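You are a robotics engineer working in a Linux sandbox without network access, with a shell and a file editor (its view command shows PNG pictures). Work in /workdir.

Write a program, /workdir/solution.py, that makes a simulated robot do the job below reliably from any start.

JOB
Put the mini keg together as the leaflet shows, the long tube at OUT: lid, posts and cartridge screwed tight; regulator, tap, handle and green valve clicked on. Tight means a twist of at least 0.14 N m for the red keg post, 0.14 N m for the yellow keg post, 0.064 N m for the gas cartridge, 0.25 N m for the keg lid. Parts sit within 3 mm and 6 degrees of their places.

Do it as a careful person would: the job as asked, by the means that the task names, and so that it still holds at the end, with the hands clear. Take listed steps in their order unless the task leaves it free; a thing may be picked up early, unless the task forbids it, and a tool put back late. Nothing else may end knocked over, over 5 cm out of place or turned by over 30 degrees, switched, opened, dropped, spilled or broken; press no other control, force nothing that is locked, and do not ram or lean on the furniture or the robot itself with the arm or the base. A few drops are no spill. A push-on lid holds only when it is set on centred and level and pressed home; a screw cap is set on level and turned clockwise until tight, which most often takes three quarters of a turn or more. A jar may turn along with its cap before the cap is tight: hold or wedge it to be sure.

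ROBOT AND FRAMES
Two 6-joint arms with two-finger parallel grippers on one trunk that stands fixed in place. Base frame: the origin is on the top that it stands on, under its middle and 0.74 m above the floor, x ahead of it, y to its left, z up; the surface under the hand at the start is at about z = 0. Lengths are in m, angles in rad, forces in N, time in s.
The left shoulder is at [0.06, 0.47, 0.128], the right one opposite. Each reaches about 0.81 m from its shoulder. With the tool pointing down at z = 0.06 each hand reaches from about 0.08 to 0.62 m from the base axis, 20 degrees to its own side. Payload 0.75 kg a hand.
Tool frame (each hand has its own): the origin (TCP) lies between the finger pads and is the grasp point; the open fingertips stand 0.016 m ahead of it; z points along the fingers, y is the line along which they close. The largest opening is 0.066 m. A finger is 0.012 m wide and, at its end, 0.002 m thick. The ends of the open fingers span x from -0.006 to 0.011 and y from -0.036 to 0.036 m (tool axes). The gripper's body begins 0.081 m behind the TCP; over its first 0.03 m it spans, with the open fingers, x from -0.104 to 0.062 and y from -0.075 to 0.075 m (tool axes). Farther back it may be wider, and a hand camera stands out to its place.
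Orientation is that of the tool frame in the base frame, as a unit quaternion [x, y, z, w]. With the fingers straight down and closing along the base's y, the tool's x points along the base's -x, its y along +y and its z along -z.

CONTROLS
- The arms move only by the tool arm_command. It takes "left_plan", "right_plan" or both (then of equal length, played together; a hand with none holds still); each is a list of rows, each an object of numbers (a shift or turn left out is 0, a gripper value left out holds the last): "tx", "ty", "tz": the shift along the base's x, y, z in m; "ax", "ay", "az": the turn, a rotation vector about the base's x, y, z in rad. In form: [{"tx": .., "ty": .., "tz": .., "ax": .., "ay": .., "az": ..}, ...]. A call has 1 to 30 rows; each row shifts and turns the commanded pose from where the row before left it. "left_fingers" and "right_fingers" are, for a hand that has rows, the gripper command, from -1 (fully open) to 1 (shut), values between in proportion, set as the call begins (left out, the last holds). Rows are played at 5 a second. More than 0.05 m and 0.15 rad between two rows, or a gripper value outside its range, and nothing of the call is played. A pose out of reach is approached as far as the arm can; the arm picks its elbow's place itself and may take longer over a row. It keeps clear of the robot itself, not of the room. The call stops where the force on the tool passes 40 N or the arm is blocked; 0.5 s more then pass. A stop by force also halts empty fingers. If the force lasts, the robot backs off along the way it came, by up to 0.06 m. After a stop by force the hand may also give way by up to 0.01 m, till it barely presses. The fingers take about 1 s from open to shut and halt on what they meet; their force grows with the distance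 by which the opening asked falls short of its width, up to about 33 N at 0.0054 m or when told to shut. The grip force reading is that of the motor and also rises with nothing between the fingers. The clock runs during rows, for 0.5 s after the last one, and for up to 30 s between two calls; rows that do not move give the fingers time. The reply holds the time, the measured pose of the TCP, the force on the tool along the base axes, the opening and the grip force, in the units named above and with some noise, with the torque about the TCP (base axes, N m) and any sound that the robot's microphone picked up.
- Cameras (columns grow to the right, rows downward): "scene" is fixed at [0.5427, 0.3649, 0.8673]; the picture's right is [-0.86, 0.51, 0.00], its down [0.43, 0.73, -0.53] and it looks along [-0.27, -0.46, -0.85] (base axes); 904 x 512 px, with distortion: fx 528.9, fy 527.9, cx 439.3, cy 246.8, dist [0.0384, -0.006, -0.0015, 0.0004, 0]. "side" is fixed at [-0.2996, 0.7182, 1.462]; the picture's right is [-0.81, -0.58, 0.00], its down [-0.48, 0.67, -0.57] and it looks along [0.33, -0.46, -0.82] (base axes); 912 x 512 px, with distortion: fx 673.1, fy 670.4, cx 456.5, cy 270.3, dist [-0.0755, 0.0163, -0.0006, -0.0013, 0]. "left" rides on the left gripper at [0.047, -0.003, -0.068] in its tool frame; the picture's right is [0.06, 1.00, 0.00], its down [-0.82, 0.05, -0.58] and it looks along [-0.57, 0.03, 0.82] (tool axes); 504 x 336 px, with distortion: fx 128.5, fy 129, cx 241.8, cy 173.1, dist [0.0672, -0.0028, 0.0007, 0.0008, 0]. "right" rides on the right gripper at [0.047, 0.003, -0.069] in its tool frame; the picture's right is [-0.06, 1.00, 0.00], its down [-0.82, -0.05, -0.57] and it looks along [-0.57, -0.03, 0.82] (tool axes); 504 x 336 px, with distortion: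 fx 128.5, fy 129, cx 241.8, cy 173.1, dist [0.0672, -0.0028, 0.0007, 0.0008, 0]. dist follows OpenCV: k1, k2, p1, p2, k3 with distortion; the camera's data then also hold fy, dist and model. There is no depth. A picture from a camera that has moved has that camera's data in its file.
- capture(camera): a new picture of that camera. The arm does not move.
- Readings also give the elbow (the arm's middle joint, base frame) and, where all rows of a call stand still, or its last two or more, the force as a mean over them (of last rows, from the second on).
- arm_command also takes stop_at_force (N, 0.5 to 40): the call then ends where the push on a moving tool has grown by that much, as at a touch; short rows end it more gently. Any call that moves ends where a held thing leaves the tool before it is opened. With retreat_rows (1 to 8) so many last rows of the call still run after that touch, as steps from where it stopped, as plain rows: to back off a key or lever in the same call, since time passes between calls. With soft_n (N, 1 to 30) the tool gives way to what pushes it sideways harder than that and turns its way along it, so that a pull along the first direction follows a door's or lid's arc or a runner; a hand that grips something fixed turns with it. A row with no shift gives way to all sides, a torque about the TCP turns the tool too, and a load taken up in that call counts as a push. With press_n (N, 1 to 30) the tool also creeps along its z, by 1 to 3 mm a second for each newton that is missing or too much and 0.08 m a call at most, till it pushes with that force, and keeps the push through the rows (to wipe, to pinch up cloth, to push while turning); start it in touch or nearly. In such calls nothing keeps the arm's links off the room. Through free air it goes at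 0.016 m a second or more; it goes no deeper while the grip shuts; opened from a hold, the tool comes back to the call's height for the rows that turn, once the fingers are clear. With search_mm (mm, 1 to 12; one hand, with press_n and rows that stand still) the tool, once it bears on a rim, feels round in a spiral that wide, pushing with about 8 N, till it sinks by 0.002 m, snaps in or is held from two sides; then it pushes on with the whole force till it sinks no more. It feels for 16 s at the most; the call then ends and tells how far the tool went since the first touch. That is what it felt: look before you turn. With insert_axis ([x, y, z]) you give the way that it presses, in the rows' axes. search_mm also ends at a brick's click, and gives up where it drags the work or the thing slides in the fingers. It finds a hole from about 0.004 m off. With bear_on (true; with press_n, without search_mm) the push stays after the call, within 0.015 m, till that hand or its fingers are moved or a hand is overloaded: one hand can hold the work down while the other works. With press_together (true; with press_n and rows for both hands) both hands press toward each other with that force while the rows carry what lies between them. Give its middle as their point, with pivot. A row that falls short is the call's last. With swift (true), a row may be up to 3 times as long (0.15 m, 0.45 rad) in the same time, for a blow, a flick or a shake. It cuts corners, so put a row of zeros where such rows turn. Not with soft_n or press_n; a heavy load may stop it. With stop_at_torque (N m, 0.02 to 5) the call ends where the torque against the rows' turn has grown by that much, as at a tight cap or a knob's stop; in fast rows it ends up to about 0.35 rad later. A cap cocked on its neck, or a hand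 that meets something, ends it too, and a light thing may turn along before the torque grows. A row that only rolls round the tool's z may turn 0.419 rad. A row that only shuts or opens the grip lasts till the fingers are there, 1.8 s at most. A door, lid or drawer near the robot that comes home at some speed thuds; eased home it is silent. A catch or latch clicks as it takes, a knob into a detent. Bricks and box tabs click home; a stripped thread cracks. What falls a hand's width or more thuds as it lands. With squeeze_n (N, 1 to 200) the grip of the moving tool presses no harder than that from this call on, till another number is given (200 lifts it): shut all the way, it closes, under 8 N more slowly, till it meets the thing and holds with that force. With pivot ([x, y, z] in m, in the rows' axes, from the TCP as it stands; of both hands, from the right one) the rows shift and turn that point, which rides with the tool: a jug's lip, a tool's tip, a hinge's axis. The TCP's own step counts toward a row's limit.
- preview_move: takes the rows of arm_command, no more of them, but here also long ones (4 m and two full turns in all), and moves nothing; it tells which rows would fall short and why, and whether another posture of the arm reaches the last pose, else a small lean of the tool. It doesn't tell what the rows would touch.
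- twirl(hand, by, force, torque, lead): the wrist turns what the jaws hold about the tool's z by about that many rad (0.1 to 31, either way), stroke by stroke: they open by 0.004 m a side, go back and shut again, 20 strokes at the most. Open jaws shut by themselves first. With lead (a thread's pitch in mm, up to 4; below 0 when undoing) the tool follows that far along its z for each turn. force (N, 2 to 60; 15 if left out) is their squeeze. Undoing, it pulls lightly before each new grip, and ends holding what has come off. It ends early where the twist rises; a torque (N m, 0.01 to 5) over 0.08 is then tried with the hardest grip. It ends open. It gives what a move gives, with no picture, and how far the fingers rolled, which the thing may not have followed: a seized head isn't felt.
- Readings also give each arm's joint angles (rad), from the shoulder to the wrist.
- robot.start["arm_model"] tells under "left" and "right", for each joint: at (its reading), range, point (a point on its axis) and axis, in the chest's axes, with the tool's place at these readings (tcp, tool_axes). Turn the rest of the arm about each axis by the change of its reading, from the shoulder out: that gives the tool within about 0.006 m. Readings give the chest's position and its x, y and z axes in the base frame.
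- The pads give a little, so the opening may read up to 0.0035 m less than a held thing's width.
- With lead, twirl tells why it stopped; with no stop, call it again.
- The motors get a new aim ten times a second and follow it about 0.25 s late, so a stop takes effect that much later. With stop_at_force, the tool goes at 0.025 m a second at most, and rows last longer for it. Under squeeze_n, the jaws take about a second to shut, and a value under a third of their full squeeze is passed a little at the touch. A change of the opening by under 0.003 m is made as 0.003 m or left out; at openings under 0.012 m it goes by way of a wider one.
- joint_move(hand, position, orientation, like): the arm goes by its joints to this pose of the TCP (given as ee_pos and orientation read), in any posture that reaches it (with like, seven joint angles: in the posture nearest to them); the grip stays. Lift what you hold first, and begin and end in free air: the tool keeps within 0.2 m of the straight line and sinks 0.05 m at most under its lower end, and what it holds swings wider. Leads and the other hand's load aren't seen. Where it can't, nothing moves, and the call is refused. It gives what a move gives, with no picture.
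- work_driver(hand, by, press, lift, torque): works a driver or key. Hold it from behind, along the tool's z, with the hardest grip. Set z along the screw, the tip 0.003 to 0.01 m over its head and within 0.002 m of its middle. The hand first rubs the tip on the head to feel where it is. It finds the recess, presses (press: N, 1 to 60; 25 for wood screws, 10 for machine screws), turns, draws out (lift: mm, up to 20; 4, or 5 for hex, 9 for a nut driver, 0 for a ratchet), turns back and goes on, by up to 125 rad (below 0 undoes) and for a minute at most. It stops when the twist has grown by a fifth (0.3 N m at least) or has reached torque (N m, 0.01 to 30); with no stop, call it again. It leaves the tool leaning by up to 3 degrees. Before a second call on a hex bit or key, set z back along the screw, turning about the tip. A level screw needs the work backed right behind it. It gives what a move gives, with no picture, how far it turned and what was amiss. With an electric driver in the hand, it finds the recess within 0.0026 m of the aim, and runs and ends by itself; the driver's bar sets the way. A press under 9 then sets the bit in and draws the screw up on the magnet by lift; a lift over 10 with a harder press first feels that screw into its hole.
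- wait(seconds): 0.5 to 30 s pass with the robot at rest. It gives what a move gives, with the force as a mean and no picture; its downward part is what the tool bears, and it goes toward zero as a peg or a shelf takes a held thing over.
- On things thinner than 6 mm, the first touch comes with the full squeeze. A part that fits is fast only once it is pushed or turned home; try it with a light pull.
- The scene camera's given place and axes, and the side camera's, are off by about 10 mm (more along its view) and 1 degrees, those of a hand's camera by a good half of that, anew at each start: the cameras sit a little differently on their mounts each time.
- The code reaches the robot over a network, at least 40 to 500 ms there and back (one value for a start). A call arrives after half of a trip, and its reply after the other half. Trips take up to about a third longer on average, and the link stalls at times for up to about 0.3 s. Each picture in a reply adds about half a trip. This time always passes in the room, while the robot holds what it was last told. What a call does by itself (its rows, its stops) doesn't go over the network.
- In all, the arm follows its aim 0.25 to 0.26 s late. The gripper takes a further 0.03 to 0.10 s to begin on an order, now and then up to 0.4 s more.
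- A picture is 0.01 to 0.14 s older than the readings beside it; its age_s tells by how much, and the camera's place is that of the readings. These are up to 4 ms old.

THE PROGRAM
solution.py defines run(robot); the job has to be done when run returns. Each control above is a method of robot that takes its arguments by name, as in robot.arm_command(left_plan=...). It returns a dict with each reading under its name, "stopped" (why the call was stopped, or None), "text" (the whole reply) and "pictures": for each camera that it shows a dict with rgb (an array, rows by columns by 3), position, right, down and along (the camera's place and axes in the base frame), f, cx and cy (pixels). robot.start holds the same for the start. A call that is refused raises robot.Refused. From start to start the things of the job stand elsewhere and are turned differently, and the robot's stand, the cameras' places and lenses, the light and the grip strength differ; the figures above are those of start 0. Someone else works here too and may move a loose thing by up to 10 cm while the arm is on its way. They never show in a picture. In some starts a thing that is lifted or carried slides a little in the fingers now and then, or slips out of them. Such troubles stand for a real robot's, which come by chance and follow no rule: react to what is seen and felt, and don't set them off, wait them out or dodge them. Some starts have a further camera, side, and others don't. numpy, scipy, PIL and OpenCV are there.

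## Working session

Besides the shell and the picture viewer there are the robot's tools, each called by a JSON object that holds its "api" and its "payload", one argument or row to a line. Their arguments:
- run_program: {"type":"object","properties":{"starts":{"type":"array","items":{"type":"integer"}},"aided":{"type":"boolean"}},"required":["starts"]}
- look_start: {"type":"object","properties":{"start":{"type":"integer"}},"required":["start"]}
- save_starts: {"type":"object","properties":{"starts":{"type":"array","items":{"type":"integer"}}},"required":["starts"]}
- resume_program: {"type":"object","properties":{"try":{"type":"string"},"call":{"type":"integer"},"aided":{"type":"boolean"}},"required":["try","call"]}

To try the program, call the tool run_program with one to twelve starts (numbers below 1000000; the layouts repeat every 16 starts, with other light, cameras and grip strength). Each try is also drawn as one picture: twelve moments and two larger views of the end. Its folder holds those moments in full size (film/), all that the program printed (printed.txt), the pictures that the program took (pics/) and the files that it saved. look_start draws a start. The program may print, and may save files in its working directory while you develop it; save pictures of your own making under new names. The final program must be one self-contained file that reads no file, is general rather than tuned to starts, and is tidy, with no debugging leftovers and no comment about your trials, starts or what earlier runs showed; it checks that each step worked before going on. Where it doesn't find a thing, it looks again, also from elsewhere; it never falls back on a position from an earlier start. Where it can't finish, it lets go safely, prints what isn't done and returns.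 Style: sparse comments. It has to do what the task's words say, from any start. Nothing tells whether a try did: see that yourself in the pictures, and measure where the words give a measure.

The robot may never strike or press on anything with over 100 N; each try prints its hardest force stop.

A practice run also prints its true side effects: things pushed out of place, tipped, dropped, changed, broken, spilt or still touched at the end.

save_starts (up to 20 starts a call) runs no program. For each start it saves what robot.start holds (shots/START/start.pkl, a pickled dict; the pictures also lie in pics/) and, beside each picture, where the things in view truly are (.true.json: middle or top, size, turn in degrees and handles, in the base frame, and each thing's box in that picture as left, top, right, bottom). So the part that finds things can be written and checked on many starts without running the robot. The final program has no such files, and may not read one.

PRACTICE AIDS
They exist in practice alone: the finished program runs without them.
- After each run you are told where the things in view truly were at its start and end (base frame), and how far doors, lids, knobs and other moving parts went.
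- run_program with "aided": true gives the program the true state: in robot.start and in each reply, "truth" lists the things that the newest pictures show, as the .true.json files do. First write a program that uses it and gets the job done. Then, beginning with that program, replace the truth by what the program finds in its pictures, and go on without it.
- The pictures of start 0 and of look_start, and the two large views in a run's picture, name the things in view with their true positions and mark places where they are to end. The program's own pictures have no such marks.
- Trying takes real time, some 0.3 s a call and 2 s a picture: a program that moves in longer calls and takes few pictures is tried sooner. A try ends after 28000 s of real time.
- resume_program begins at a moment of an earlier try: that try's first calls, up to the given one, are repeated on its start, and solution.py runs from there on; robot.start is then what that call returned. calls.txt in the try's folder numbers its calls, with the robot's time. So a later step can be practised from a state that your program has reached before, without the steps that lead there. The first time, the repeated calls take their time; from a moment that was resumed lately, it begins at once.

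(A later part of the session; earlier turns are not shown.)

```bash
cd /workdir && ls && wc -l src/*.py && grep -n "part.firm" src/*.py | cut -c1-220 && grep -n "alike" src/*.py | cut -c1-220
```

```text
dev
log.txt
pics
runs
shots
solution.py
src
start0
tmp
   118 src/00_geometry.py
   305 src/10_vision.py
   127 src/20_hand.py
   171 src/30_kinds.py
   429 src/40_arm.py
   131 src/50_find.py
   254 src/55_parts.py
   137 src/60_survey.py
   174 src/65_scene.py
   204 src/70_plan.py
   181 src/80_handle.py
   416 src/85_steps.py
    38 src/90_run.py
  2685 total
src/85_steps.py:248:        part.turns, part.torques, part.firm, part.tight = 0., [0.04], 0, not step.thread
src/85_steps.py:300:            way = np.linspace(angle, min(angle + (0.14 if part.firm else 0.25 if near_end else 0.5), arc), 7)
src/85_steps.py:313:            part.firm = part.firm + 1 if firm else 0
src/85_steps.py:314:            part.tight = part.firm > 1 or near_end and twist > 2.4
src/70_plan.py:104:        alike = ramp((tools[:, :3, :3] * failed[:3, :3]).sum((1, 2)), 2.3, 3)
src/70_plan.py:105:        cost += 2 * alike * (norm(tools[:, :3, 3] - failed[:3, 3]) < 0.04)
```

```bash
cd /workdir && cat src/80_handle.py | cut -c1-220
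```

```text
# ---------------------------------------------------------------- handling parts

HELD_DOUBT = np.array([1.1 * MM, 0.3 * MM, 1.1 * MM, 0.015, 0.02, 0.05])
SLID_DOUBT = np.array([4 * MM, 0.3 * MM, 4 * MM, 0.015, 0.15, 0.05])
# Small and shiny parts are easily mistaken, so a slide of theirs has to fit that much better.
SLIDE_PROOF = {POPPET: 1.7, SHORT_TUBE: 1.35, LONG_TUBE: 1.4, VALVE: 1.3, GASKET: 1.3}


def spout_turn(picture, T):
    """How far the tap is turned about its axis from the pose T, going by its spout alone."""

    def clearness(angle):
        P, t = edge_points(picture, TAP.bodies[2:], T @ spin(angle), [(TAP.bodies[:2], T @ spin(angle))])
        return np.minimum(picture.slope(*edge_normals(picture, P, t)), 0.25).sum() / (len(P) + 15)

    angle = max(span(34, 1) * DEG, key=lambda angle: clearness(angle) - 0.04 * abs(angle))
    note('spout', angle / DEG, clearness(angle))
    return angle * (clearness(angle) > 0.11)


class Hands(Scene):
    """Takes parts up and sets them down."""

    def sight_load(self, pictures):
        """Checks how the part lies in the fingers of the hand that took the last picture."""
        arm, tool, both = pictures[-1].arm, pictures[-1].tool, len(pictures) > 1
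        kind, plan = arm.load.kind, arm.plan
        T, about = tool @ plan.grip, carry(plan.grip, plan.point)
        edges = edges_of(kind, blockers_of(self.near(T[:3, 3], [arm.load], 0.03)))
        axes = T[:3, :3] @ plan.axes
        doubt = np.sqrt(HELD_DOUBT * SLID_DOUBT) if both else HELD_DOUBT
        fit = Fit(pictures, edges, T, plan.point, doubt, (2.5, 2, 1.5), axes, (0.1 * MM, 0.001))
        x, z, tilt = grid(span(9, 1.5) * MM, span(9, 1.5) * MM, span(24, 3) * DEG).T
        moves = tool @ shift(x, 0, z) @ frame(turn(Y, tilt), about) @ frame(p=-about) @ inverse(tool)
        slid = max((Fit(pictures, edges, T, plan.point, SLID_DOUBT, (2, 1.5, 1.5), axes, start=start)
                    for start in (tool @ arm.grip, *likeliest(pictures, edges, T, moves))), key=lambda fit: fit.score)
        note('load', len(pictures), fit.score, difference(plan.grip, inverse(tool) @ fit.pose, about) * 1e3,
             'slid', slid.score, difference(plan.grip, inverse(tool) @ slid.pose, about) * 1e3, arm.opening * 1e3)
        if slid.score > max(fit.score, 0.1) * SLIDE_PROOF.get(kind, 1.1) * (1 if both else 1.1):
            fit = slid
            note('SLID')
        if both and kind is TAP:
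            fit.pose = fit.pose @ spin(spout_turn(pictures[0], fit.pose))
        arm.grip, plan.seen = inverse(tool) @ fit.pose, fit.score
        return fit

    def recheck(self, part, pictures):
        before = part.pose  # dev
        score, edges = refit(part, pictures, blockers_of(self.near(part.middle, [part], 0.05)), part in self.seated)
        if part not in self.seated:
            sunk = grounded(self.world, part)[0][2, 3] - part.pose[2, 3]
            part.pose = shift(z=max(sunk - 3.5 * MM, 0)) @ part.pose
        note('fit', score, edges, difference(before, part.pose, part.middle) * 1e3)
        shown('pick', pictures[-1], (part.kind, part.pose))
        if score < POSSIBLE and edges < CRISP:
            raise Trouble(f'the {part.kind.name} is not where it was')

    def close_in(self, part, plan):
        """Brings the open fingers round a part, looking at it on the way."""
        arm, pictures = plan.arm, []
        blockers = blockers_of(self.near(part.middle, [part], 0.05))

        def room():
            goal = (part.pose if part in self.seated else grounded(self.world, part)[0]) @ plan.tool
            return arm.room(arm.solve(goal @ shift(z=[0, -BACK_OFF])), plan.opening, [part]).min()

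        def look():
            pictures.append(arm.look())
            self.recheck(part, pictures)
            note('room', room() * 1e3, least * 1e3)
            if room() < least:
                raise Trouble(f'the {part.kind.name} has moved out of this grasp')
            return part.pose @ plan.tool

        goal, least = part.pose @ plan.tool, min(room(), 0) - 2.5 * MM
        aside = arm.solve(goal @ frame(p=ring(0.04, 8, -0.05)[2:7]))
        aside = aside[arm.reaches(aside, 0.02)]
        eyes = (arm.tool(aside) @ arm.mount())[:, :3, 3]
        free = [not hidden(eye, part.middle + ring(0.008, 4), blockers).any() for eye in eyes]
        aside = aside[free][arm.room(aside[free]) > 0.012] if any(free) else []
        if len(aside):
            arm.travel(aside[effort(aside, arm.q).argmin()], 2, plan.opening)
            goal = look()
        arm.travel(arm.solve(arm.within_reach(goal @ shift(z=-BACK_OFF))), 2, plan.opening)
        arm.slide(look() @ shift(z=-0.01))
        goal = look()
        arm.settle(goal @ shift(z=-0.01), TIP, 0.7 * MM, 2 * MM, 2)
        arm.slide(goal)
        arm.settle(goal, TIP, 0.7 * MM, 1 * MM, 2)

    def grip(self, part, plan, squeeze):
        arm = plan.arm
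        arm.set_fingers(0, squeeze)
        note('shut', arm.opening * 1e3, plan.width * 1e3, arm.read('grasp_force'))
        if not -5.5 * MM < arm.opening - plan.width < 2.5 * MM:
            raise Trouble(f'the fingers missed the {part.kind.name}')
        grip = inverse(arm.pose) @ part.pose
        plan.grip = shift(y=-carry(grip, plan.point)[1]) @ grip
        plan.held, part.taken_from = arm.opening, part.pose
        arm.load, arm.grip, arm.plan = part, plan.grip, plan

    def pick(self, part, plan):
        arm = plan.arm
        park(self.world.other(arm))
        pose, rise = grounded(self.world, part)
        _, play = play_at(arm, part, pose[None] @ plan.tool, np.array([plan.width]), rise)
        plan.opening = min(plan.width + play, WIDE)
        self.world.tried.append(pose @ plan.tool)
        self.close_in(part, plan)
        self.grip(part, plan, part.kind.squeeze)
        arm.slide(arm.within_reach(shift(z=rise + 0.01) @ arm.pose))
        picture = arm.look()  # dev
        shown('held', picture, (part.kind, self.sight_load([picture]).pose))  # dev: self.sight_load([arm.look()])

    def let_go(self, arm):
        part = arm.load
        part.pose = arm.pose @ arm.grip
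        arm.load = None
        arm.set_fingers(arm.plan.width + (PLAY if part.kind in TUBES else RELEASE))
        arm.withdraw(BACK_OFF)

    def put_down(self, arm, pose):
        arm.travel(arm.solve(arm.within_reach(shift(z=0.025) @ pose @ inverse(arm.grip))), 2)
        self.sight_load([arm.look()])
        low = carry(pose, arm.load.kind.skin)[:, 2].min()
        arm.slide(arm.within_reach(shift(z=-low) @ pose @ inverse(arm.grip)), step=0.005)
        self.let_go(arm)

    def set_aside(self, arm):
        part, plan = arm.load, arm.plan
        rests, topples = [part.taken_from], part.kind is LONG_TUBE
        if topples:
            rests += [LONG_TUBE.rests[1] @ spin(roll) @ frame(plan.axes.T) for roll in (0, np.pi)]
        poses = np.array([pose for rest in rests for pose in table_poses(self.world, part, rest)])
        tools = shift(z=3 * MM) @ poses @ inverse(arm.grip)
        costs = (access_cost(arm, tools, np.full(len(poses), plan.width), PLAY, [UP * 0.025], [part])
                 + 8 * topples * (poses[:, 2, 2] > 0.95))
        self.put_down(arm, poses[costs.argmin()] if np.isfinite(costs.min()) else part.taken_from)

    def has_lost(self, arm):
        """Whether the fingers are empty, or have shut on something else than their part."""
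        if arm.opening < 2.5 * MM:
            return True
        return (abs(arm.opening - arm.plan.held) > 3 * MM and bool(self.near(carry(arm.pose, TIP), [arm.load], 0.01))
                and self.sight_load([arm.look()]).score < 0.25)

    def free_hand(self, arm, rise=0.02):
        """After a mishap: notes whether the hand has lost its part, and backs it away from things."""
        arm.relax()
        part = arm.load
        if part and self.has_lost(arm):
            part.pose, arm.load = arm.pose @ arm.grip, None
            over_keg = norm((part.middle - self.keg.middle)[:2]) < 0.09 and part.middle[2] > DECK * MM / 2
            part.pose = shift(z=over_keg * DECK * MM + 0.01 - part.middle[2]) @ part.pose
        if arm.load and arm.held_down(arm.grip[:3, 3], 0.008):
            self.let_go(arm)
        elif arm.load:
            arm.slide(arm.within_reach(shift(z=max(rise - 0.008, 0.01)) @ arm.pose))
        elif arm.room(arm.q) < 0.02:
            arm.set_fingers(min(arm.opening + PLAY, WIDE))
            arm.withdraw(BACK_OFF)

    def choose(self, part, places, yaw_cost):
        """The best grasp that also serves at the seat; the part is moved first where that helps."""
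        arms, kind = self.world.arms, part.kind
        for moves_left in (2, 1, 0):
            picks = {arm: pick_costs(arm, part) for arm in arms}
            plan = cheapest(best_transfer(arm, kind, picks[arm], places[arm], yaw_cost) for arm in arms)
            note('====', kind.name, plan.arm.side, 'cost', plan.cost, 'lean', plan.lean / DEG, 'depth', plan.depth * 1e3,
                 'at', plan.point * 1e3, 'yaw', plan.yaw / DEG)
            if plan.cost < 7 or not moves_left:
                break
            cost, first, pose = way_round(self.world, part, picks, places, yaw_cost)
            if not cost + 2 < plan.cost:
                break
            note('relay', cost, first.cost, first.arm.side, first.lean / DEG, pose[:3, 3] * 1e3)
            self.pick(part, first)
            self.put_down(first.arm, pose)
        if not np.isfinite(plan.cost):
            raise Trouble(f'no way to take the {kind.name}')
        return plan
```

```bash
cd /workdir && cat src/85_steps.py src/90_run.py | cut -c1-220
```

```text
# ---------------------------------------------------------------- putting parts on

class Thread:
    """Pitch (mm) and turns of a thread; where the part is held (height and width, mm); the
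    squeeze and the push on it (N); and the twist at which it counts as tight (N m)."""

    def __init__(self, pitch, turns, height, width, squeeze, push, twist):
        self.pitch, self.height, self.width = np.array([pitch, height, width]) * MM
        self.turns, self.squeeze, self.push, self.twist = turns, squeeze, push, twist


class Step:
    """A part's seat on the keg (x, z) and the way there, in mm.

    Counted from the seat, the part is free at clear, meets the narrow fit at mouth, has surely
    entered it at inside, is let go at lift and then stands at rest."""

    def __init__(self, kind, x, z, play, heights, thread=None, click=False):
        self.kind, self.seat, self.thread, self.click = kind, shift(x * MM, 0, z * MM), thread, click
        self.clear, self.mouth, self.inside, self.lift, self.rest = np.array(heights) * MM
        self.play, self.slender = play * MM, kind in SLENDER


POST_THREAD = Thread(1.5, 3, 28, 17.4, 200, 2, 0.14)
STEPS = [
    Step(GASKET, 0, 112, 2, (14, 14, 18, 13, 0)),
    Step(LID, 0, 118, 1.2, (8, 8, 6.7, 4, 4), Thread(2, 2, 10, 53.6, 28, 6, 0.25)),
    Step(VALVE, 0, 125.5, 1.5, (6.5, 6.5, 9, 3.5, 3.5), click=True),
    Step(SHORT_TUBE, -PORT_X, 90, 0.9, (34, 34, 25, 17, 0)),
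    Step(LONG_TUBE, PORT_X, 20, 0.9, (104, 104, 95, 32, 0)),
    Step(POPPET, -PORT_X, 120, 0.6, (7, 7, 4, 0, 0)),
    Step(POPPET, PORT_X, 120, 0.6, (7, 7, 4, 0, 0)),
    Step(RED_POST, -PORT_X, 112.7, 1.2, (32, 11.3, 8.3, 4.5, 4.5), POST_THREAD),
    Step(YELLOW_POST, PORT_X, 112.7, 1.2, (32, 11.3, 8.3, 4.5, 4.5), POST_THREAD),
    Step(REGULATOR, -PORT_X, 128, 0.7, (17.5, 17.5, 12, 1, 1), click=True),
    Step(TAP, PORT_X, 128, 0.7, (17.5, 17.5, 12, 1, 1), click=True),
    Step(CARTRIDGE, -PORT_X, 159, 0.8, (9, 9, 5.5, 3, 3), Thread(1, 3, 31, 17.8, 22, 2, 0.064)),
    Step(HANDLE, PORT_X, 158.5, 1.2, (10.5, 10.5, 6, 1.5, 1.5), click=True)]
SPOTS = grid(span(4, 0.25), span(4, 0.25), [0]) * MM
SEAT_DOUBT = np.array([0.7 * MM, 0.7 * MM, 1 * MM, 0.03, 0.03, 0.05])
# These show little but their sides, so only a view across the hand tells how far out they are held.
SEEN_SIDE_ON = (LONG_TUBE, TAP)
ATTEMPTS, SETBACKS, PECKS = 8, 6, 12
LIGHT, FIRM = 6., 15.


def shows_flange(picture, port):
    """Whether a port's dark bore is narrowed by a tube's bright flange. It takes a near, steep view."""
    way, around = picture.eye - port, port + ring(0.007, 8, 0.002)
    if (norm(way) > 0.19 or angle_between(way, UP) > 51 * DEG or not picture.shows(picture.project(around)).all()
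            or hidden(picture.eye, around, picture.hands).any()):
        return False
    centres, grey = port + grid(span(3.9, 0.3), span(3.9, 0.3), [0]) * MM, picture.rgb.mean(2, np.float32)
    dark, lip, flange, rim = (sample(grey, picture.project(centres[:, None] + ring(radius * MM, 16))).mean(1)
                              for radius in (1.2, 2.8, 3.8, 5.6))
    k = (dark + 0.5 * lip - rim).argmin()
    note('flange', (flange[k] - dark[k]) / (rim[k] - dark[k]), dark[k] / rim[k], (centres[k] - port) * 1e3)
    return dark[k] < 0.55 * rim[k] and 0.72 < (flange[k] - dark[k]) / (rim[k] - dark[k]) < 1.02


class Bench(Hands):
    """Puts the parts on the keg."""

    part = witness = None

    def watch(self, arm, step, home):
        """Brings the other hand to where its camera sees the seat from another side; gives that arm."""
        other, seat = self.world.other(arm), home @ arm.grip
        point, above = carry(seat, UP * step.mouth), shift(z=step.mouth + 0.004)
        q, eyes = viewpoints(other, point, (0.13, 0.15, 0.18, 0.22, 0.27), range(-75, 31, 10), 0.02, 36)
        tools = [arm.pose, shift(z=step.lift) @ home, arm.within_reach(home @ shift(z=-BACK_OFF))]
        centres, radii = arm.balls(arm.solve(np.array(tools)), arm.plan.width + RELEASE)
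        marks = np.vstack([carry(seat, ring(step.kind.foot + MM, 8, step.mouth + z)) for z in (0.001, 0.005, 0.009)])
        blockers = blockers_of(self.near(point, [arm.load], 0.1)) + [(hand_hulls(arm.opening), above @ home)]
        own, ways = (above @ home @ arm.mount())[:3, 3], eyes - point
        worth = np.sin(angle_between(ways, own - point)) / norm(ways) * ramp(unit(ways)[:, 2], 0, 0.3)
        if step.kind in SEEN_SIDE_ON:
            worth *= 0.3 + np.abs(unit(ways * [1, 1, 0]) @ home[:3, 1])
        options = []
        for k in np.argsort(-worth)[:150]:
            balls, sizes = other.balls(q[k])
            if np.nanmin(norm(balls[:, None, None] - centres) - sizes[:, None, None] - radii) > 0.03:
                seen = 1 - hidden(eyes[k], marks, blockers).mean()
                options.append((worth[k] * seen - 0.15 * effort(q[k], other.q), k))
        for value, k in sorted(options, reverse=True)[:3]:  # dev: for _, k in sorted(options, reverse=True)[:3]:
            note('watch', value, (eyes[k] - point) * 1e3, angle_between(eyes[k] - point, own - point) / DEG)
            try:
                other.travel(q[k], rest=2)
                return other
            except Trouble:
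                other.relax()

    def both_looks(self, arm):
        return [eye.look() for eye in (self.witness, arm) if eye]

    def aim(self, arm, least=0.17):
        """Looks at the held part and the keg; gives the tool frame that has the part in its seat.

        least is how well the part has to show."""
        seat, plan = arm.load.seat, arm.plan
        keg, pictures = self.register(self.both_looks(arm), seat[:3, 3])
        load = self.sight_load(pictures)  # dev: self.sight_load(pictures)
        for picture in pictures: shown('aim' + picture.arm.side[0], picture, (arm.load.kind, load.pose), (KEG, keg))
        swing = angle_between(arm.grip[:3, 2], plan.grip[:3, 2])
        if abs(arm.opening - plan.held) > 3 * MM or plan.seen < least or swing > 28 * DEG:
            raise BadGrip(f'the {arm.load.kind.name} has slipped')
        return frame((flat_pose(keg) @ seat)[:3, :3], carry(keg, seat[:3, 3])) @ inverse(arm.grip)

    def hover(self, arm, step):
        self.witness, home = None, self.keg.pose @ arm.load.seat @ inverse(arm.grip)
        arm.travel(arm.solve(arm.within_reach(shift(z=step.clear + 0.02) @ home)), 2)
        self.witness = self.watch(arm, step, home)
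        arm.slide(shift(z=step.clear + 0.008) @ self.aim(arm), step=0.004, learn=0.8)
        if step.clear > step.mouth:
            home = self.aim(arm)
            self.centre(arm, carry(home, arm.grip[:3, 3]) + UP * (step.clear + 0.004), 0.7 * MM)
            arm.slide(shift(z=step.mouth - step.clear + 0.003) @ arm.pose, 0.005, 0.006, learn=0.5)

    def centre(self, arm, spot, within):
        """Brings the held part's foot to a spot, leaving the hand turned as it is."""
        foot = arm.grip[:3, 3]
        arm.dip(foot, spot[2])
        arm.settle(frame(p=spot - carry(arm.pose, foot)) @ arm.pose, foot, within, 1.5 * MM)

    def lower(self, arm, step, seat):
        """Lets the held part down toward its seat under a light push.

        A slender part would swing in the fingers under that push, so it first feels for the rim."""
        foot, level = arm.grip[:3, 3], seat[2]
        if step.slender and arm.touch(foot, seat + UP * step.mouth):
            return
        depth = min(max(step.rest, step.mouth - 0.009) - 0.002, step.inside - 0.003)
        height = arm.dip(foot, level + (step.lift if step.kind is GASKET else depth), LIGHT) - level
        if step.kind is VALVE:
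            arm.feel_in(22)
        elif step.click and step.inside < height < step.mouth - 1.8 * MM:
            note('firmer', height * 1e3)
            arm.dip(foot, level + depth, FIRM)

    def insert(self, arm, step):
        """Sets the held part into its fit. After each miss the likeliest untried spot is next."""
        odds, patience = (1 + (norm(SPOTS) / MM) ** 2) ** -2, PECKS
        hits = np.exp(-(norm(SPOTS[:, None] - SPOTS) / (step.play + 0.3 * MM)) ** 2)
        while patience > 0:
            home = self.aim(arm)
            if angle_between((arm.pose @ arm.grip)[:3, 2], UP) > (1.5 if step.kind is LONG_TUBE else 3) * DEG:
                note('upright', angle_between((arm.pose @ arm.grip)[:3, 2], UP) / DEG)
                arm.slide(shift(z=step.mouth + 0.007) @ home, step=0.004, learn=0.5)
            aside, foot = SPOTS[(hits @ odds).argmax()], arm.grip[:3, 3]
            seat = carry(home, foot)
            self.centre(arm, seat + aside + UP * (step.mouth + (0.005 if step.slender else 0.003)), 0.3 * MM)
            before = carry(arm.pose, foot) - seat  # dev
            self.lower(arm, step, seat + aside)
            landed = carry(arm.pose, foot) - seat
            note('try', aside[:2] * 1e3, 'from', before * 1e3, 'to', landed * 1e3, 'mouth', step.mouth * 1e3, arm.read('wrist_force'), landed[2] < step.inside)
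            if norm((landed - aside)[:2]) > 0.007:
                raise BadGrip(f'the {step.kind.name} was pushed aside')
            if landed[2] < step.inside and step.kind is TAP:
                self.square(arm)
            if landed[2] < step.inside and (self.click(arm) if step.click else self.entered(arm, step)):
                return self.sink(arm, seat[2] + step.lift)
            patience -= 4 if landed[2] < step.inside else 3 if arm.plan.seen < 0.26 else 1
            odds = odds * (1 - 0.8 * np.exp(-(norm(SPOTS - landed * [1, 1, 0]) / (step.play + 0.3 * MM)) ** 2))
            rise = seat[2] + step.mouth + (0.009 if step.slender else 0.007) - carry(arm.pose, foot)[2]
            if arm.held_down(foot, max(rise, 0.005)) and step.thread:
                return
        raise BadGrip(f'the {step.kind.name} does not go in')

    def square(self, arm):
        """Turns the tap on its post till its spout points the right way; it rolls easily in the fingers."""
        for _ in range(2):
            twist = rotvec((self.aim(arm, 0) @ inverse(arm.pose))[:3, :3]) * UP
            note('square', twist[2] / DEG); say_truth(TAP)  # dev
            if norm(twist) < 3.5 * DEG:
                break
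            arm.slide(nudged(arm.pose, np.r_[0, 0, 0, twist], carry(arm.pose, arm.grip[:3, 3])), step=0.002)

    def entered(self, arm, step):
        """Whether a second look also shows the held part's foot down in the fit."""
        home = self.aim(arm, 0)
        off = carry(arm.pose, arm.grip[:3, 3]) - carry(home, arm.grip[:3, 3])
        note('IN seen', off * 1e3)
        return off[2] < step.inside + 1.2 * MM and norm(off[:2]) < (0.01 if step.kind in TUBES else 0.007)

    def sink(self, arm, height):
        """Takes a tube that has found its port on down, upright, till its foot is at a height."""
        tube = arm.pose @ arm.grip
        way = tube[2, 3] - height
        if way > 0.004:
            port = carry(tube, UP * (PORT_TOP * MM - tube[2, 3]))
            start = nudged(arm.pose, np.r_[0, 0, 0, rotvec(bend(tube[:3, 2], UP))], port)
            for down in np.linspace(0, way, int(way / 0.02) + 2)[1:]:
                arm.slide(shift(z=-down) @ start, step=0.005, learn=0.5)
                note('sink', down * 1e3, (arm.pose[:3, 3] - start[:3, 3]) * 1e3, arm.read('wrist_force'))
        arm.relax()

    def click(self, arm):
        """Presses harder and harder, and once more after the snap."""
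        q = arm.q
        for force in (10, 15, 20, 25, 29, 33):
            snapped = self.world.snaps
            arm.press(q, arm.grip[:3, 3], force)
            note('press', force, arm.read('wrist_force'))
            if snapped:
                break
        arm.relax()
        return self.world.snaps

    def pat(self, arm):
        """Pushes the gasket down round the neck with the tips of the open fingers."""
        down = frame(arm.pose[:3, :3], self.keg.middle + UP * 0.005) @ frame(p=-TIP)
        arm.set_fingers(0.045)
        arm.slide(shift(z=0.02) @ down)
        arm.settle(shift(z=0.02) @ down, TIP, 1 * MM, 2 * MM, 2)
        arm.slide(down, step=0.004)
        note('pat', (arm.pose[:3, 3] - down[:3, 3]) * 1e3, arm.read('wrist_force'))
        arm.withdraw(BACK_OFF)

    def sits(self, part, step, pictures):
        """Whether the pictures show a part standing in its seat, and not what it would hide there."""
        kind = part.kind
        keg, pictures = self.register(pictures, part.seat[:3, 3])
        T = keg @ part.seat @ shift(z=step.rest)
        if kind in TUBES:
            return any(shows_flange(picture, carry(T, UP * (kind.height - MM))) for picture in pictures)

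        def covered(picture, keg):
            P, t = self.keg_edges(picture, keg, part)
            behind = hidden(picture.eye, P, [(kind.bodies, T)])
            return P[behind], t[behind]

        blockers = blockers_of(self.near(T[:3, 3], [part], 0.05))
        fit = Fit(pictures, edges_of(kind, blockers), T, kind.middle, SEAT_DOUBT, (2, 1.5), slack=VIEW_SLACK)
        bare = Fit(pictures, covered, keg, part.seat[:3, 3], SEAT_DOUBT / 3, (1.5,))
        score = merit(kind, fit, pictures, blockers, seated=True) - 0.55 * bare.score
        note('sits', kind.name, score, bare.score, len(pictures), difference(T, fit.pose, fit.about) * 1e3)
        for picture in pictures[-2:]: shown('sits' + picture.arm.side[0], picture, (kind, fit.pose))
        return score > (0.18 if kind is POPPET else 0.26)

    def inspect(self, part, step, steep=False):
        """Looks from several sides whether a part stands in its seat."""
        top = carry(self.keg.pose @ part.seat, UP * part.kind.height)
        return self.sits(part, step, close_views(self.world, top, steep or part.kind in TUBES))

    def mark_seated(self, part, step):
        if step.thread:
            part.seat = part.seat @ shift(z=step.rest)
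        part.turns, part.torques, part.firm, part.tight = 0., [0.04], 0, not step.thread
        part.pose = self.keg.pose @ part.seat
        self.seated.append(part)

    def screw(self, part, step):
        """Turns a part clockwise, stroke by stroke, till the torque shows that it is tight."""
        thread, facing = step.thread, part.pose[:3, :3]
        plan = cheapest(best_stroke(arm, part, thread.height, thread.width) for arm in self.world.arms)
        if not np.isfinite(plan.cost):
            raise Trouble(f'no way to turn the {part.kind.name}')
        arm = plan.arm
        note('stroke', arm.side, plan.cost, plan.arc / DEG, plan.lean / DEG)
        park(self.world.other(arm))
        self.close_in(part, plan)
        while True:
            start, axis = part.pose @ plan.tool, part.pose[:3, 3]
            way_left = part.seat[2, 3] - step.seat[2, 3]

            def sunk(angle):
                return min(thread.pitch * angle / (2 * np.pi), way_left)

            def turned(angles):
                q = arm.solve(np.array([nudged(start, np.r_[0, 0, -sunk(a), 0, 0, -a], axis) for a in angles]))
                if not arm.reaches(q, -0.1).all():
                    raise Trouble('out of reach')
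                return q

            self.grip(part, plan, thread.squeeze)
            arm.load = None
            angle = self.stroke(arm, part, plan.arc, thread, turned)
            part.seat = step.seat if part.tight else shift(z=-sunk(angle)) @ part.seat
            arm.relax()
            arm.set_fingers(plan.opening)
            if part.tight:
                break
            if part.turns > thread.turns + 1.5:
                raise Trouble(f'the {part.kind.name} does not get tight')
            arm.follow(turned(np.linspace(angle, 0, int(angle / 0.14) + 2)), rest=2)
            picture = arm.look()
            self.sight_keg([picture], part.seat[:3, 3])
            part.pose = frame(facing, part.pose[:3, 3])
            self.recheck(part, [picture])
            arm.settle(part.pose @ plan.tool, UP * DEPTHS[1], 0.6 * MM, 1.5 * MM, 3)
        arm.withdraw(BACK_OFF)
        self.find_keg(arm)

    def stroke(self, arm, part, arc, thread, turned):
        """Turns the held part through an arc, or till the twist stays well above that of tight."""
        angle, opening = 0., arm.opening
        log = []  # dev
        while angle < arc - 0.05 and not part.tight:
            near_end = part.turns > thread.turns - 0.25
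            way = np.linspace(angle, min(angle + (0.14 if part.firm else 0.25 if near_end else 0.5), arc), 7)
            path = turned(way)
            stopped = arm.follow(path[1:], rest=0, force=thread.push, stop_at_torque=1.6 * thread.twist)
            angle = way[-1]
            if stopped:
                angle = np.interp(arm.q[5], path[:, 5], way)
                arm.follow(turned(angle + np.arange(1, 5) * 0.03), rest=0, force=thread.push)
                angle += 0.12
            part.turns += (angle - way[0]) / (2 * np.pi)
            part.torques.append(arm.read('torque')[2])
            twist = (part.torques[-1] - np.median(part.torques)) / thread.twist
            slipped = arm.opening < opening - 2.5 * MM
            firm = twist > (1.35 if near_end else 2.4) or (stopped or slipped) and part.turns > thread.turns
            part.firm = part.firm + 1 if firm else 0
            part.tight = part.firm > 1 or near_end and twist > 2.4
            log.append(f'{"S" * int(stopped)}{"X" * int(slipped)}{part.torques[-1] * 100:.0f}/{arm.read("wrist_force")[2]:.0f}')  # dev
            if slipped:
                break
        note('stroke', ' '.join(log), arm.opening * 1e3, 'turns', part.turns, part.tight)
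        return angle

    def take(self, part, step):
        """Picks a part up in a way that serves at its seat; gives the arm."""
        arms, kind = self.world.arms, part.kind
        seat = self.keg.pose @ step.seat @ shift(z=step.lift)
        places = {arm: place_costs(arm, kind, seat, step.clear - step.lift + 0.016, step.play, [part]) for arm in arms}
        plan = self.choose(part, places, (HEADINGS != 0) * (0. if kind.round else 15.))
        part.seat = step.seat @ spin(plan.yaw)
        self.pick(part, plan)
        return plan.arm

    def poppet_stands(self, step):
        """Before a post hides it: whether its poppet is still in the port. If not, that step is open again."""
        under = next(other for other in STEPS if other.kind is POPPET and other.seat[0, 3] == step.seat[0, 3])
        poppet = self.done[under]
        if self.inspect(poppet, under) or self.inspect(poppet, under, steep=True):
            return True
        self.seated.remove(self.done.pop(under))
        self.find_again(poppet)
        return False

    def fetch(self, step):
        """The part for a step. One that is nowhere to be found may have slipped into its seat."""
        parts = self.loose(step.kind) or [self.search(step.kind)]
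        part = max(parts, key=lambda part: part.middle[1]) if parts[0] else Thing(step.kind, self.keg.pose @ step.seat)
        part.seat = step.seat
        if not parts[0]:
            if not self.inspect(part, step):
                raise Trouble(f'the {step.kind.name} was not found')
            self.world.things.append(part)
            if not step.click:
                self.mark_seated(part, step)
        return part

    def attempt(self, step):
        part = self.part = self.part or self.fetch(step)
        if part not in self.seated:
            if step.thread is POST_THREAD and not any(arm.load for arm in self.world.arms):
                if not self.poppet_stands(step):
                    return
            arm = next((arm for arm in self.world.arms if arm.load), None) or self.take(part, step)
            self.hover(arm, step)
            self.insert(arm, step)
            self.let_go(arm)
            if step.kind is GASKET:
                self.pat(arm)
            if not step.click and not self.sits(part, step, self.both_looks(arm)):
                raise Trouble(f'the {part.kind.name} is not in its seat')
            self.mark_seated(part, step)
        if not part.tight:
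            self.screw(part, step)
        self.done[step] = part

    def recover(self, step, keep):
        """Frees the hands and looks where the keg and the part now are. keep: go on with a held part."""
        part, arms = self.part, self.world.arms
        seat = self.keg.pose @ step.seat
        for arm in arms:
            foot = carry(arm.pose, arm.grip[:3, 3]) - seat[:3, 3] if arm.load else np.ones(3)
            deep = step.inside - foot[2]
            in_port = step.kind in TUBES and deep > 0 and norm(foot[:2]) < min(0.004 + 0.2 * deep, 0.012)
            if arm.load and (in_port or step.click and self.world.snaps):
                arm.relax()
                self.let_go(arm)
            self.free_hand(arm, max(0.02, step.clear + 0.01 - foot[2]) if norm(foot[:2]) < 0.02 else 0.02)
        arm = max(arms, key=lambda arm: effort(arm.q, home_angles(arm)) + 9 * bool(arm.load))
        if arm.load and not (keep and abs(arm.opening - arm.plan.held) < 3 * MM):
            self.set_aside(arm)
        self.find_keg(arm)
        if part in self.seated and not part.tight and part.turns < 0.5:
            self.seated.remove(part)
            part.seat = step.seat
        if not part or arm.load or part in self.seated:
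            return
        if step.click and self.world.snaps:
            return self.mark_seated(part, step)
        if norm((part.middle - carry(self.keg.pose, part.seat[:3, 3]))[:2]) < 0.04 and self.inspect(part, step):
            part.pose = self.keg.pose @ part.seat @ shift(z=step.rest)
            if not step.click:
                self.mark_seated(part, step)
        else:
            self.find_again(part)
            self.part = None

    def complete(self, step):
        self.part, self.world.snaps, self.world.tried = None, 0, []
        keep = False
        for failures in range(ATTEMPTS):
            try:
                if failures:
                    self.recover(step, keep)
                return self.attempt(step)
            except Exception as trouble:
                note('TROUBLE', trouble if isinstance(trouble, Trouble) else __import__('traceback').format_exc())
                keep = not keep and not isinstance(trouble, BadGrip)
                if failures == ATTEMPTS - 1:
                    raise
def clear_away(world, bench=None):
    """Sets down whatever is still held and takes both hands away."""
    for arm in world.arms:
        try:
            if bench:
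                bench.free_hand(arm)
            if arm.load:
                bench.set_aside(arm)
            park(arm)
        except Exception as trouble:
            print(f'The {arm.side} hand could not be cleared: {trouble}')


def set_up(world):
    """Gets to know the arms and the scene; after a mishap it begins again."""
    for _ in range(2):
        try:
            return Bench(world)
        except Exception as trouble:  # dev: except Exception:
            note('SETUP', __import__('traceback').format_exc())
            clear_away(world)
            del world.things[1:]
    return Bench(world)


def run(robot):
    world, bench, left = World(robot), None, STEPS
    try:
        bench = set_up(world)
        for _ in range(len(STEPS) + SETBACKS):
            if left:
                bench.complete(left[0])
                left = [step for step in STEPS if step not in bench.done]
    except Exception as trouble:
        print(f'Stopped: {trouble}.')
    if left:
        print('Not done:', ', '.join(step.kind.name for step in left))
    clear_away(world, bench)
```

```bash
cd /workdir && cat src/70_plan.py | cut -c1-220; cat dev/ed.py; cat dev/build.py; cat dev/entry.py
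```

```text
# ---------------------------------------------------------------- choosing grasps

HEADINGS = np.arange(24) * 15 * DEG
LEANS = np.arange(-23, 25) * 7.5 * DEG
DEPTHS = np.array([13.5, 11., 8.]) * MM
PAD = np.array([(TIP[0] / MM + x, 0.2 + 0.097 * (16 - z), z) for z in np.arange(16, -30, -1.6)
                for x in np.linspace(min(-6, 0.36 * z - 10.3), max(6, 8.2 - 0.2 * z), 9)]) * MM
BACK_OFF, PLAY, RELEASE = 0.028, 0.014, 0.008


class Grasps:
    """All ways to hold a kind of part, by grip, heading, lean and depth.

    The last grip takes the part by its two ends, which only serves to move it on the table."""

    def __init__(self, kind):
        grips = np.array(kind.grips + [Grip(kind.height / 2 / MM, kind.height / MM, cost=1)])
        index = grid(*(np.arange(len(a)) for a in (grips, HEADINGS, LEANS, DEPTHS)))
        self.shape = tuple(index.max(0) + 1)
        height, self.width, aside, deeper = grips[index[:, 0], :4].T * MM
        heading, self.lean, depth = HEADINGS[index[:, 1]], LEANS[index[:, 2]], DEPTHS[index[:, 3]]
        # Held across its axis by the very tips, a thick round part may shoot out of the fingers.
        tipped = (depth > DEPTHS[1]) * np.sin(self.lean) ** 2 * ramp(self.width, 0.01, 0.025)
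        self.cost = grips[index[:, 0], 4] + 0.5 * ramp(depth, DEPTHS[-1], DEPTHS[0]) + 2.5 * tipped
        self.depth = depth - deeper  # dev
        self.by_ends = index[:, 0] == len(kind.grips)
        self.point = np.stack([aside * np.sin(heading), -aside * np.cos(heading), height], 1)
        self.axes = turn(X, self.by_ends * np.pi / 2) @ turn(Z, heading)
        self.tool = (frame(self.axes, self.point) @ tool_frame(np.zeros(3), 0., self.lean)
                     @ shift(-TIP[0], 0, deeper - depth))
        self.fits = ~self.by_ends | (np.abs(np.sin(heading)) < 0.01) & kind.round & (0.02 < kind.height < 0.056)
        part = Thing(kind, np.eye(4))
        for width in np.unique(self.width[self.fits]):
            own = self.fits & (self.width == width)
            tools = self.tool[own]
            gaps = part.distance(carry(tools, both_fingers(PAD, width))).reshape(len(tools), 2, -1).min(2)
            clear = (part.distance(carry(tools, BODY_BALLS[:, :3])) > BODY_BALLS[:, 3]).all(1)
            self.fits[own] = ((gaps > -0.3 * MM) & (gaps < 1.2 * MM)).all(1) & clear


@functools.lru_cache(None)
def grasps_of(kind):
    return Grasps(kind)


def posture_cost(arm, q):
    """Grows near the ends of the joints' ranges, with the arm stretched or folded and the forearm rolled."""
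    q = q - arm.facing * np.eye(6)[0]
    return (3 * ramp(np.minimum(q - JOINT_LOW, JOINT_HIGH - q).min(-1), 0.25, 0) ** 2
            + 2 * ramp(q[..., 2], 1.1, 0.45) ** 2 + 3 * ramp(q[..., 2], 2.45, 2.7) ** 2 + 0.3 * np.abs(q[..., 3]))


def access_cost(arm, tools, widths, play, ways, ignore):
    """How awkward it is to work at these frames, with the fingers from widths to play wider.

    The hand also has to shift by each of the ways."""
    q = arm.solve(np.array([tools] + [frame(p=way) @ tools for way in ways]))
    cost = np.where(arm.reaches(q).all(0), posture_cost(arm, q).max(0), np.inf)
    ignore = [*ignore, arm.world.other(arm)]
    tips = np.flatnonzero(norm(hand_balls(0)[:, :3] - TIP) < 0.02)
    for width in np.unique(widths):
        own = np.flatnonzero(np.isfinite(cost) & (widths == width))
        if len(own):
            centres, radii = arm.balls(q[:, own], min(width + play, WIDE))
            ends = np.concatenate([centres[:, :, tips], arm.balls(q[:1, own], width)[0][:, :, tips]])
            near = arm.world.room(ends, radii[tips], arm, ignore).min(0)
            far = arm.world.room(np.delete(centres, tips, 2), np.delete(radii, tips), arm, ignore).min(0)
            cost[own] += np.where((near > -MM) & (far > MM),
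                                  8 * ramp(near, 2.5 * MM, -MM) ** 2 + 6 * ramp(far, 14 * MM, 0) ** 2, np.inf)
    return cost


def grounded(world, part):
    """The part's pose with the error in its height taken out, and how far it must rise to be free."""
    low = carry(part.pose, part.kind.skin)[:, 2].min()
    for thing in world.things:
        for hole in carry(thing.pose, thing.kind.holes):
            if norm(hole - part.pose[:3, 3]) < 0.008:
                return shift(z=hole[2] - low) @ part.pose, thing.middle[2] - hole[2] + 0.012
    level = min((0, DECK * MM, LID_TOP * MM), key=lambda level: abs(level - low))
    return shift(z=(level - low) * (abs(level - low) < 0.01)) @ part.pose, 0.03 if level else 0.015


def play_at(arm, part, tools, widths, rise):
    """The costs of taking a part at these frames, and the fingers' play: less if it lies hemmed in."""
    ways = [-BACK_OFF * tools[:, :3, 2], UP * rise]
    wide = access_cost(arm, tools, widths, PLAY, ways, [part])
    if wide.min(initial=np.inf) > 3:
        narrow = access_cost(arm, tools, widths, RELEASE, ways, [part]) + 1.5
        if narrow.min(initial=np.inf) < wide.min(initial=np.inf):
            return narrow, RELEASE
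    return wide, PLAY


def pick_costs(arm, part):
    grasps = grasps_of(part.kind)
    pose, rise = grounded(arm.world, part)
    tools = pose @ grasps.tool
    cost = np.full(len(tools), np.inf)
    own = grasps.fits & (tools[:, 2, 2] < -0.15) & (np.abs(tools[:, 2, 1]) < 0.55)
    cost[own] = (play_at(arm, part, tools[own], grasps.width[own], rise)[0]
                 + grasps.cost[own] + 4 * np.abs(tools[own, 2, 1]))
    for failed in arm.world.tried:
        alike = ramp((tools[:, :3, :3] * failed[:3, :3]).sum((1, 2)), 2.3, 3)
        cost += 2 * alike * (norm(tools[:, :3, 3] - failed[:3, 3]) < 0.04)
    return cost.reshape(grasps.shape)


def place_costs(arm, kind, seat, rise, play, ignore):
    """By the hand's heading at the seat.

    Leaning a little to the camera's side shows the seat best; a level hand or a stretched arm
    misses a fine fit."""
    grasps = grasps_of(kind)
    own = ~grasps.by_ends & (np.abs(grasps.lean) < 91 * DEG)
    tools, cost = seat @ grasps.tool[own], np.full(len(own), np.inf)
    ways = [-BACK_OFF * tools[:, :3, 2], UP * rise]
    foot = carry(inverse(grasps.tool[own] @ arm.mount()), np.zeros(3))
    stretch = ramp(np.nan_to_num(arm.solve(tools)[:, 2]), 1.4, 0.7)
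    cost[own] = (access_cost(arm, tools, grasps.width[own], RELEASE, ways, ignore)
                 + 1.5 * (grasps.lean[own] - 0.2) ** 2 + 8 * ramp(-foot[:, 1] / foot[:, 2], 0.7, 1.2) ** 2
                 + 6 * MM / play * stretch ** 2 + 4 * ramp(np.abs(grasps.lean[own]), 70 * DEG, 90 * DEG))
    return cost.reshape(grasps.shape)


class Plan:
    """One of a kind's grasps, for an arm; yaw is how the part will be turned at its seat."""

    def __init__(self, arm, kind, index, cost, yaw=0.):
        grasps = grasps_of(kind)
        k = np.ravel_multi_index(index, grasps.shape)
        self.arm, self.cost, self.yaw = arm, cost, yaw
        self.tool, self.point, self.width, self.axes = grasps.tool[k], grasps.point[k], grasps.width[k], grasps.axes[k]
        self.lean, self.depth = grasps.lean[k], grasps.depth[k]  # dev
        self.opening = min(self.width + PLAY, WIDE)


def cheapest(plans):
    return min(plans, key=lambda plan: plan.cost)


def best_grasp(arm, kind, costs):
    return Plan(arm, kind, np.unravel_index(costs.argmin(), costs.shape), costs.min())


def best_transfer(arm, kind, pick, place, yaw_cost):
    steps = np.arange(len(HEADINGS))
    total = pick[:, :, None] + place[:, None] + yaw_cost[steps - steps[:, None]][..., None, None]
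    grip, taken, put, lean, depth = np.unravel_index(total.argmin(), total.shape)
    return Plan(arm, kind, (grip, taken, lean, depth), total.min(), HEADINGS[put - taken])


def free_spots(world, part, count=2):
    """For each arm, roomy places on the table that it reaches with ease."""
    xs, ys = np.arange(0.14, 0.5, 0.01), np.arange(-0.5, 0.24, 0.01)
    cells = grid(xs, ys, [0.01]).reshape(len(xs), -1, 3)
    room = np.min([thing.distance(cells) for thing in world.things if thing is not part], axis=0)
    spots = []
    for arm in world.arms:
        ease = np.minimum(room, 0.11) - 0.3 * np.abs(norm((cells - arm.shoulder)[..., :2]) - 0.38)
        spots += [cells[k] * [1, 1, 0] for k in peaks(ease, count, 8) if room[k] > 0.035]
    return spots


def on_table(kind, T):
    """The pose T moved to stand on the table at the origin."""
    return shift(*-carry(T, kind.middle)[:2], -carry(T, kind.skin)[:, 2].min()) @ T


def table_poses(world, part, lying):
    """Free places to stand a part on, and to lay it in the way of one pose."""
    kind = part.kind
    rests = [np.eye(4)] if lying[2, 2] > 0.95 else [on_table(kind, lying), np.eye(4)][:1 + int(kind.stands)]
    return [frame(p=spot) @ spin(yaw) @ rest for spot in free_spots(world, part) for rest in rests
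            for yaw in ([0] if kind.round and rest[2, 2] > 0.95 else HEADINGS[::3])]


def way_round(world, part, picks, places, yaw_cost):
    """Total cost, grasp and new pose for first moving a part to where it is better taken from."""
    start, kind, ways = part.pose, part.kind, [(np.inf, None, None)]
    for part.pose in table_poses(world, part, kind.rests[0] if start[2, 2] < -0.7 else start):
        again = {arm: pick_costs(arm, part) for arm in world.arms}
        first = cheapest(best_grasp(arm, kind, picks[arm] + again[arm]) for arm in again)
        second = cheapest(best_transfer(arm, kind, again[arm], places[arm], yaw_cost) for arm in again)
        ways.append((first.cost + min(second.cost, 40), first, part.pose))
    part.pose = start
    return min(ways, key=lambda way: way[0])


def best_stroke(arm, part, height, width):
    """A grasp for screwing a part in, at the start of the longest arc that the hand can turn."""
    best = Plan(arm, part.kind, (0, 0, 0, 0), np.inf)
    best.width, best.opening, best.point = width, min(width + PLAY, WIDE), UP * height
    for lean in span(25, 5) * DEG:
        tools = tool_frame(best.point, HEADINGS, lean) @ shift(z=-DEPTHS[1])
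        costs = np.tile(access_cost(arm, part.pose @ tools, np.full(len(tools), width), PLAY,
                                    [UP * 0.012, UP * -0.003], [part]), 2)
        for last, count in itertools.product(range(len(tools)), range(3, len(tools))):
            cost = costs[last:last + count].max() + 30 / count + 8 * abs(lean)
            if cost < best.cost:
                best.cost, best.arc = cost, HEADINGS[count - 1]
                best.lean = lean  # dev
                best.tool = tools[(last + count - 1) % len(tools)]
    return best
def sub(f,a,b,n=1):
    f='/workdir/src/'+f.replace('.py','')+'.py'; s=open(f).read(); assert s.count(a)>=1,(f,a); open(f,'w').write(s.replace(a,b,n))
def between(f,a,b,new):
    f='/workdir/src/'+f.replace('.py','')+'.py'; s=open(f).read(); i=s.index(a); j=s.index(b,i) if b else len(s); open(f,'w').write(s[:i]+new+s[j:])
"""src/*.py -> one file without the dev hooks"""
import ast, glob, re, sys
out=[]
def hook(n):
    if isinstance(n,ast.Expr) and isinstance(n.value,ast.Call) and getattr(n.value.func,'id','') in('note','shown'): return True
    if isinstance(n,ast.FunctionDef) and n.name in('note','shown'): return True
    return isinstance(n,(ast.For,ast.If)) and not n.orelse and all(hook(b) for b in n.body)
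for f in sorted(glob.glob('/workdir/src/*.py')):
    s=open(f).read(); L=s.split('\n'); drop=set()
    for n in ast.walk(ast.parse(s)):
        if hook(n): drop|=set(range(n.lineno-1,n.end_lineno))
    keep=[]
    for i,l in enumerate(L):
        if '  # dev: ' in l: keep.append(l[:len(l)-len(l.lstrip())]+l.split('  # dev: ')[1])
        elif i not in drop and not l.endswith('  # dev'): keep.append(l)
    out.append('\n'.join(keep).strip('\n'))
s=re.sub(r'\n{4,}','\n\n\n','\n\n\n'.join(out))+'\n'
ast.parse(s)
open(sys.argv[1] if len(sys.argv)>1 else '/workdir/solution.py','w').write(s)
L=s.split('\n'); print(len(L),'lines; over 120:',[i+1 for i,l in enumerate(L) if len(l)>120])
import sys; sys.path.insert(0,'/workdir/dev')
from wrap import whole as run
```

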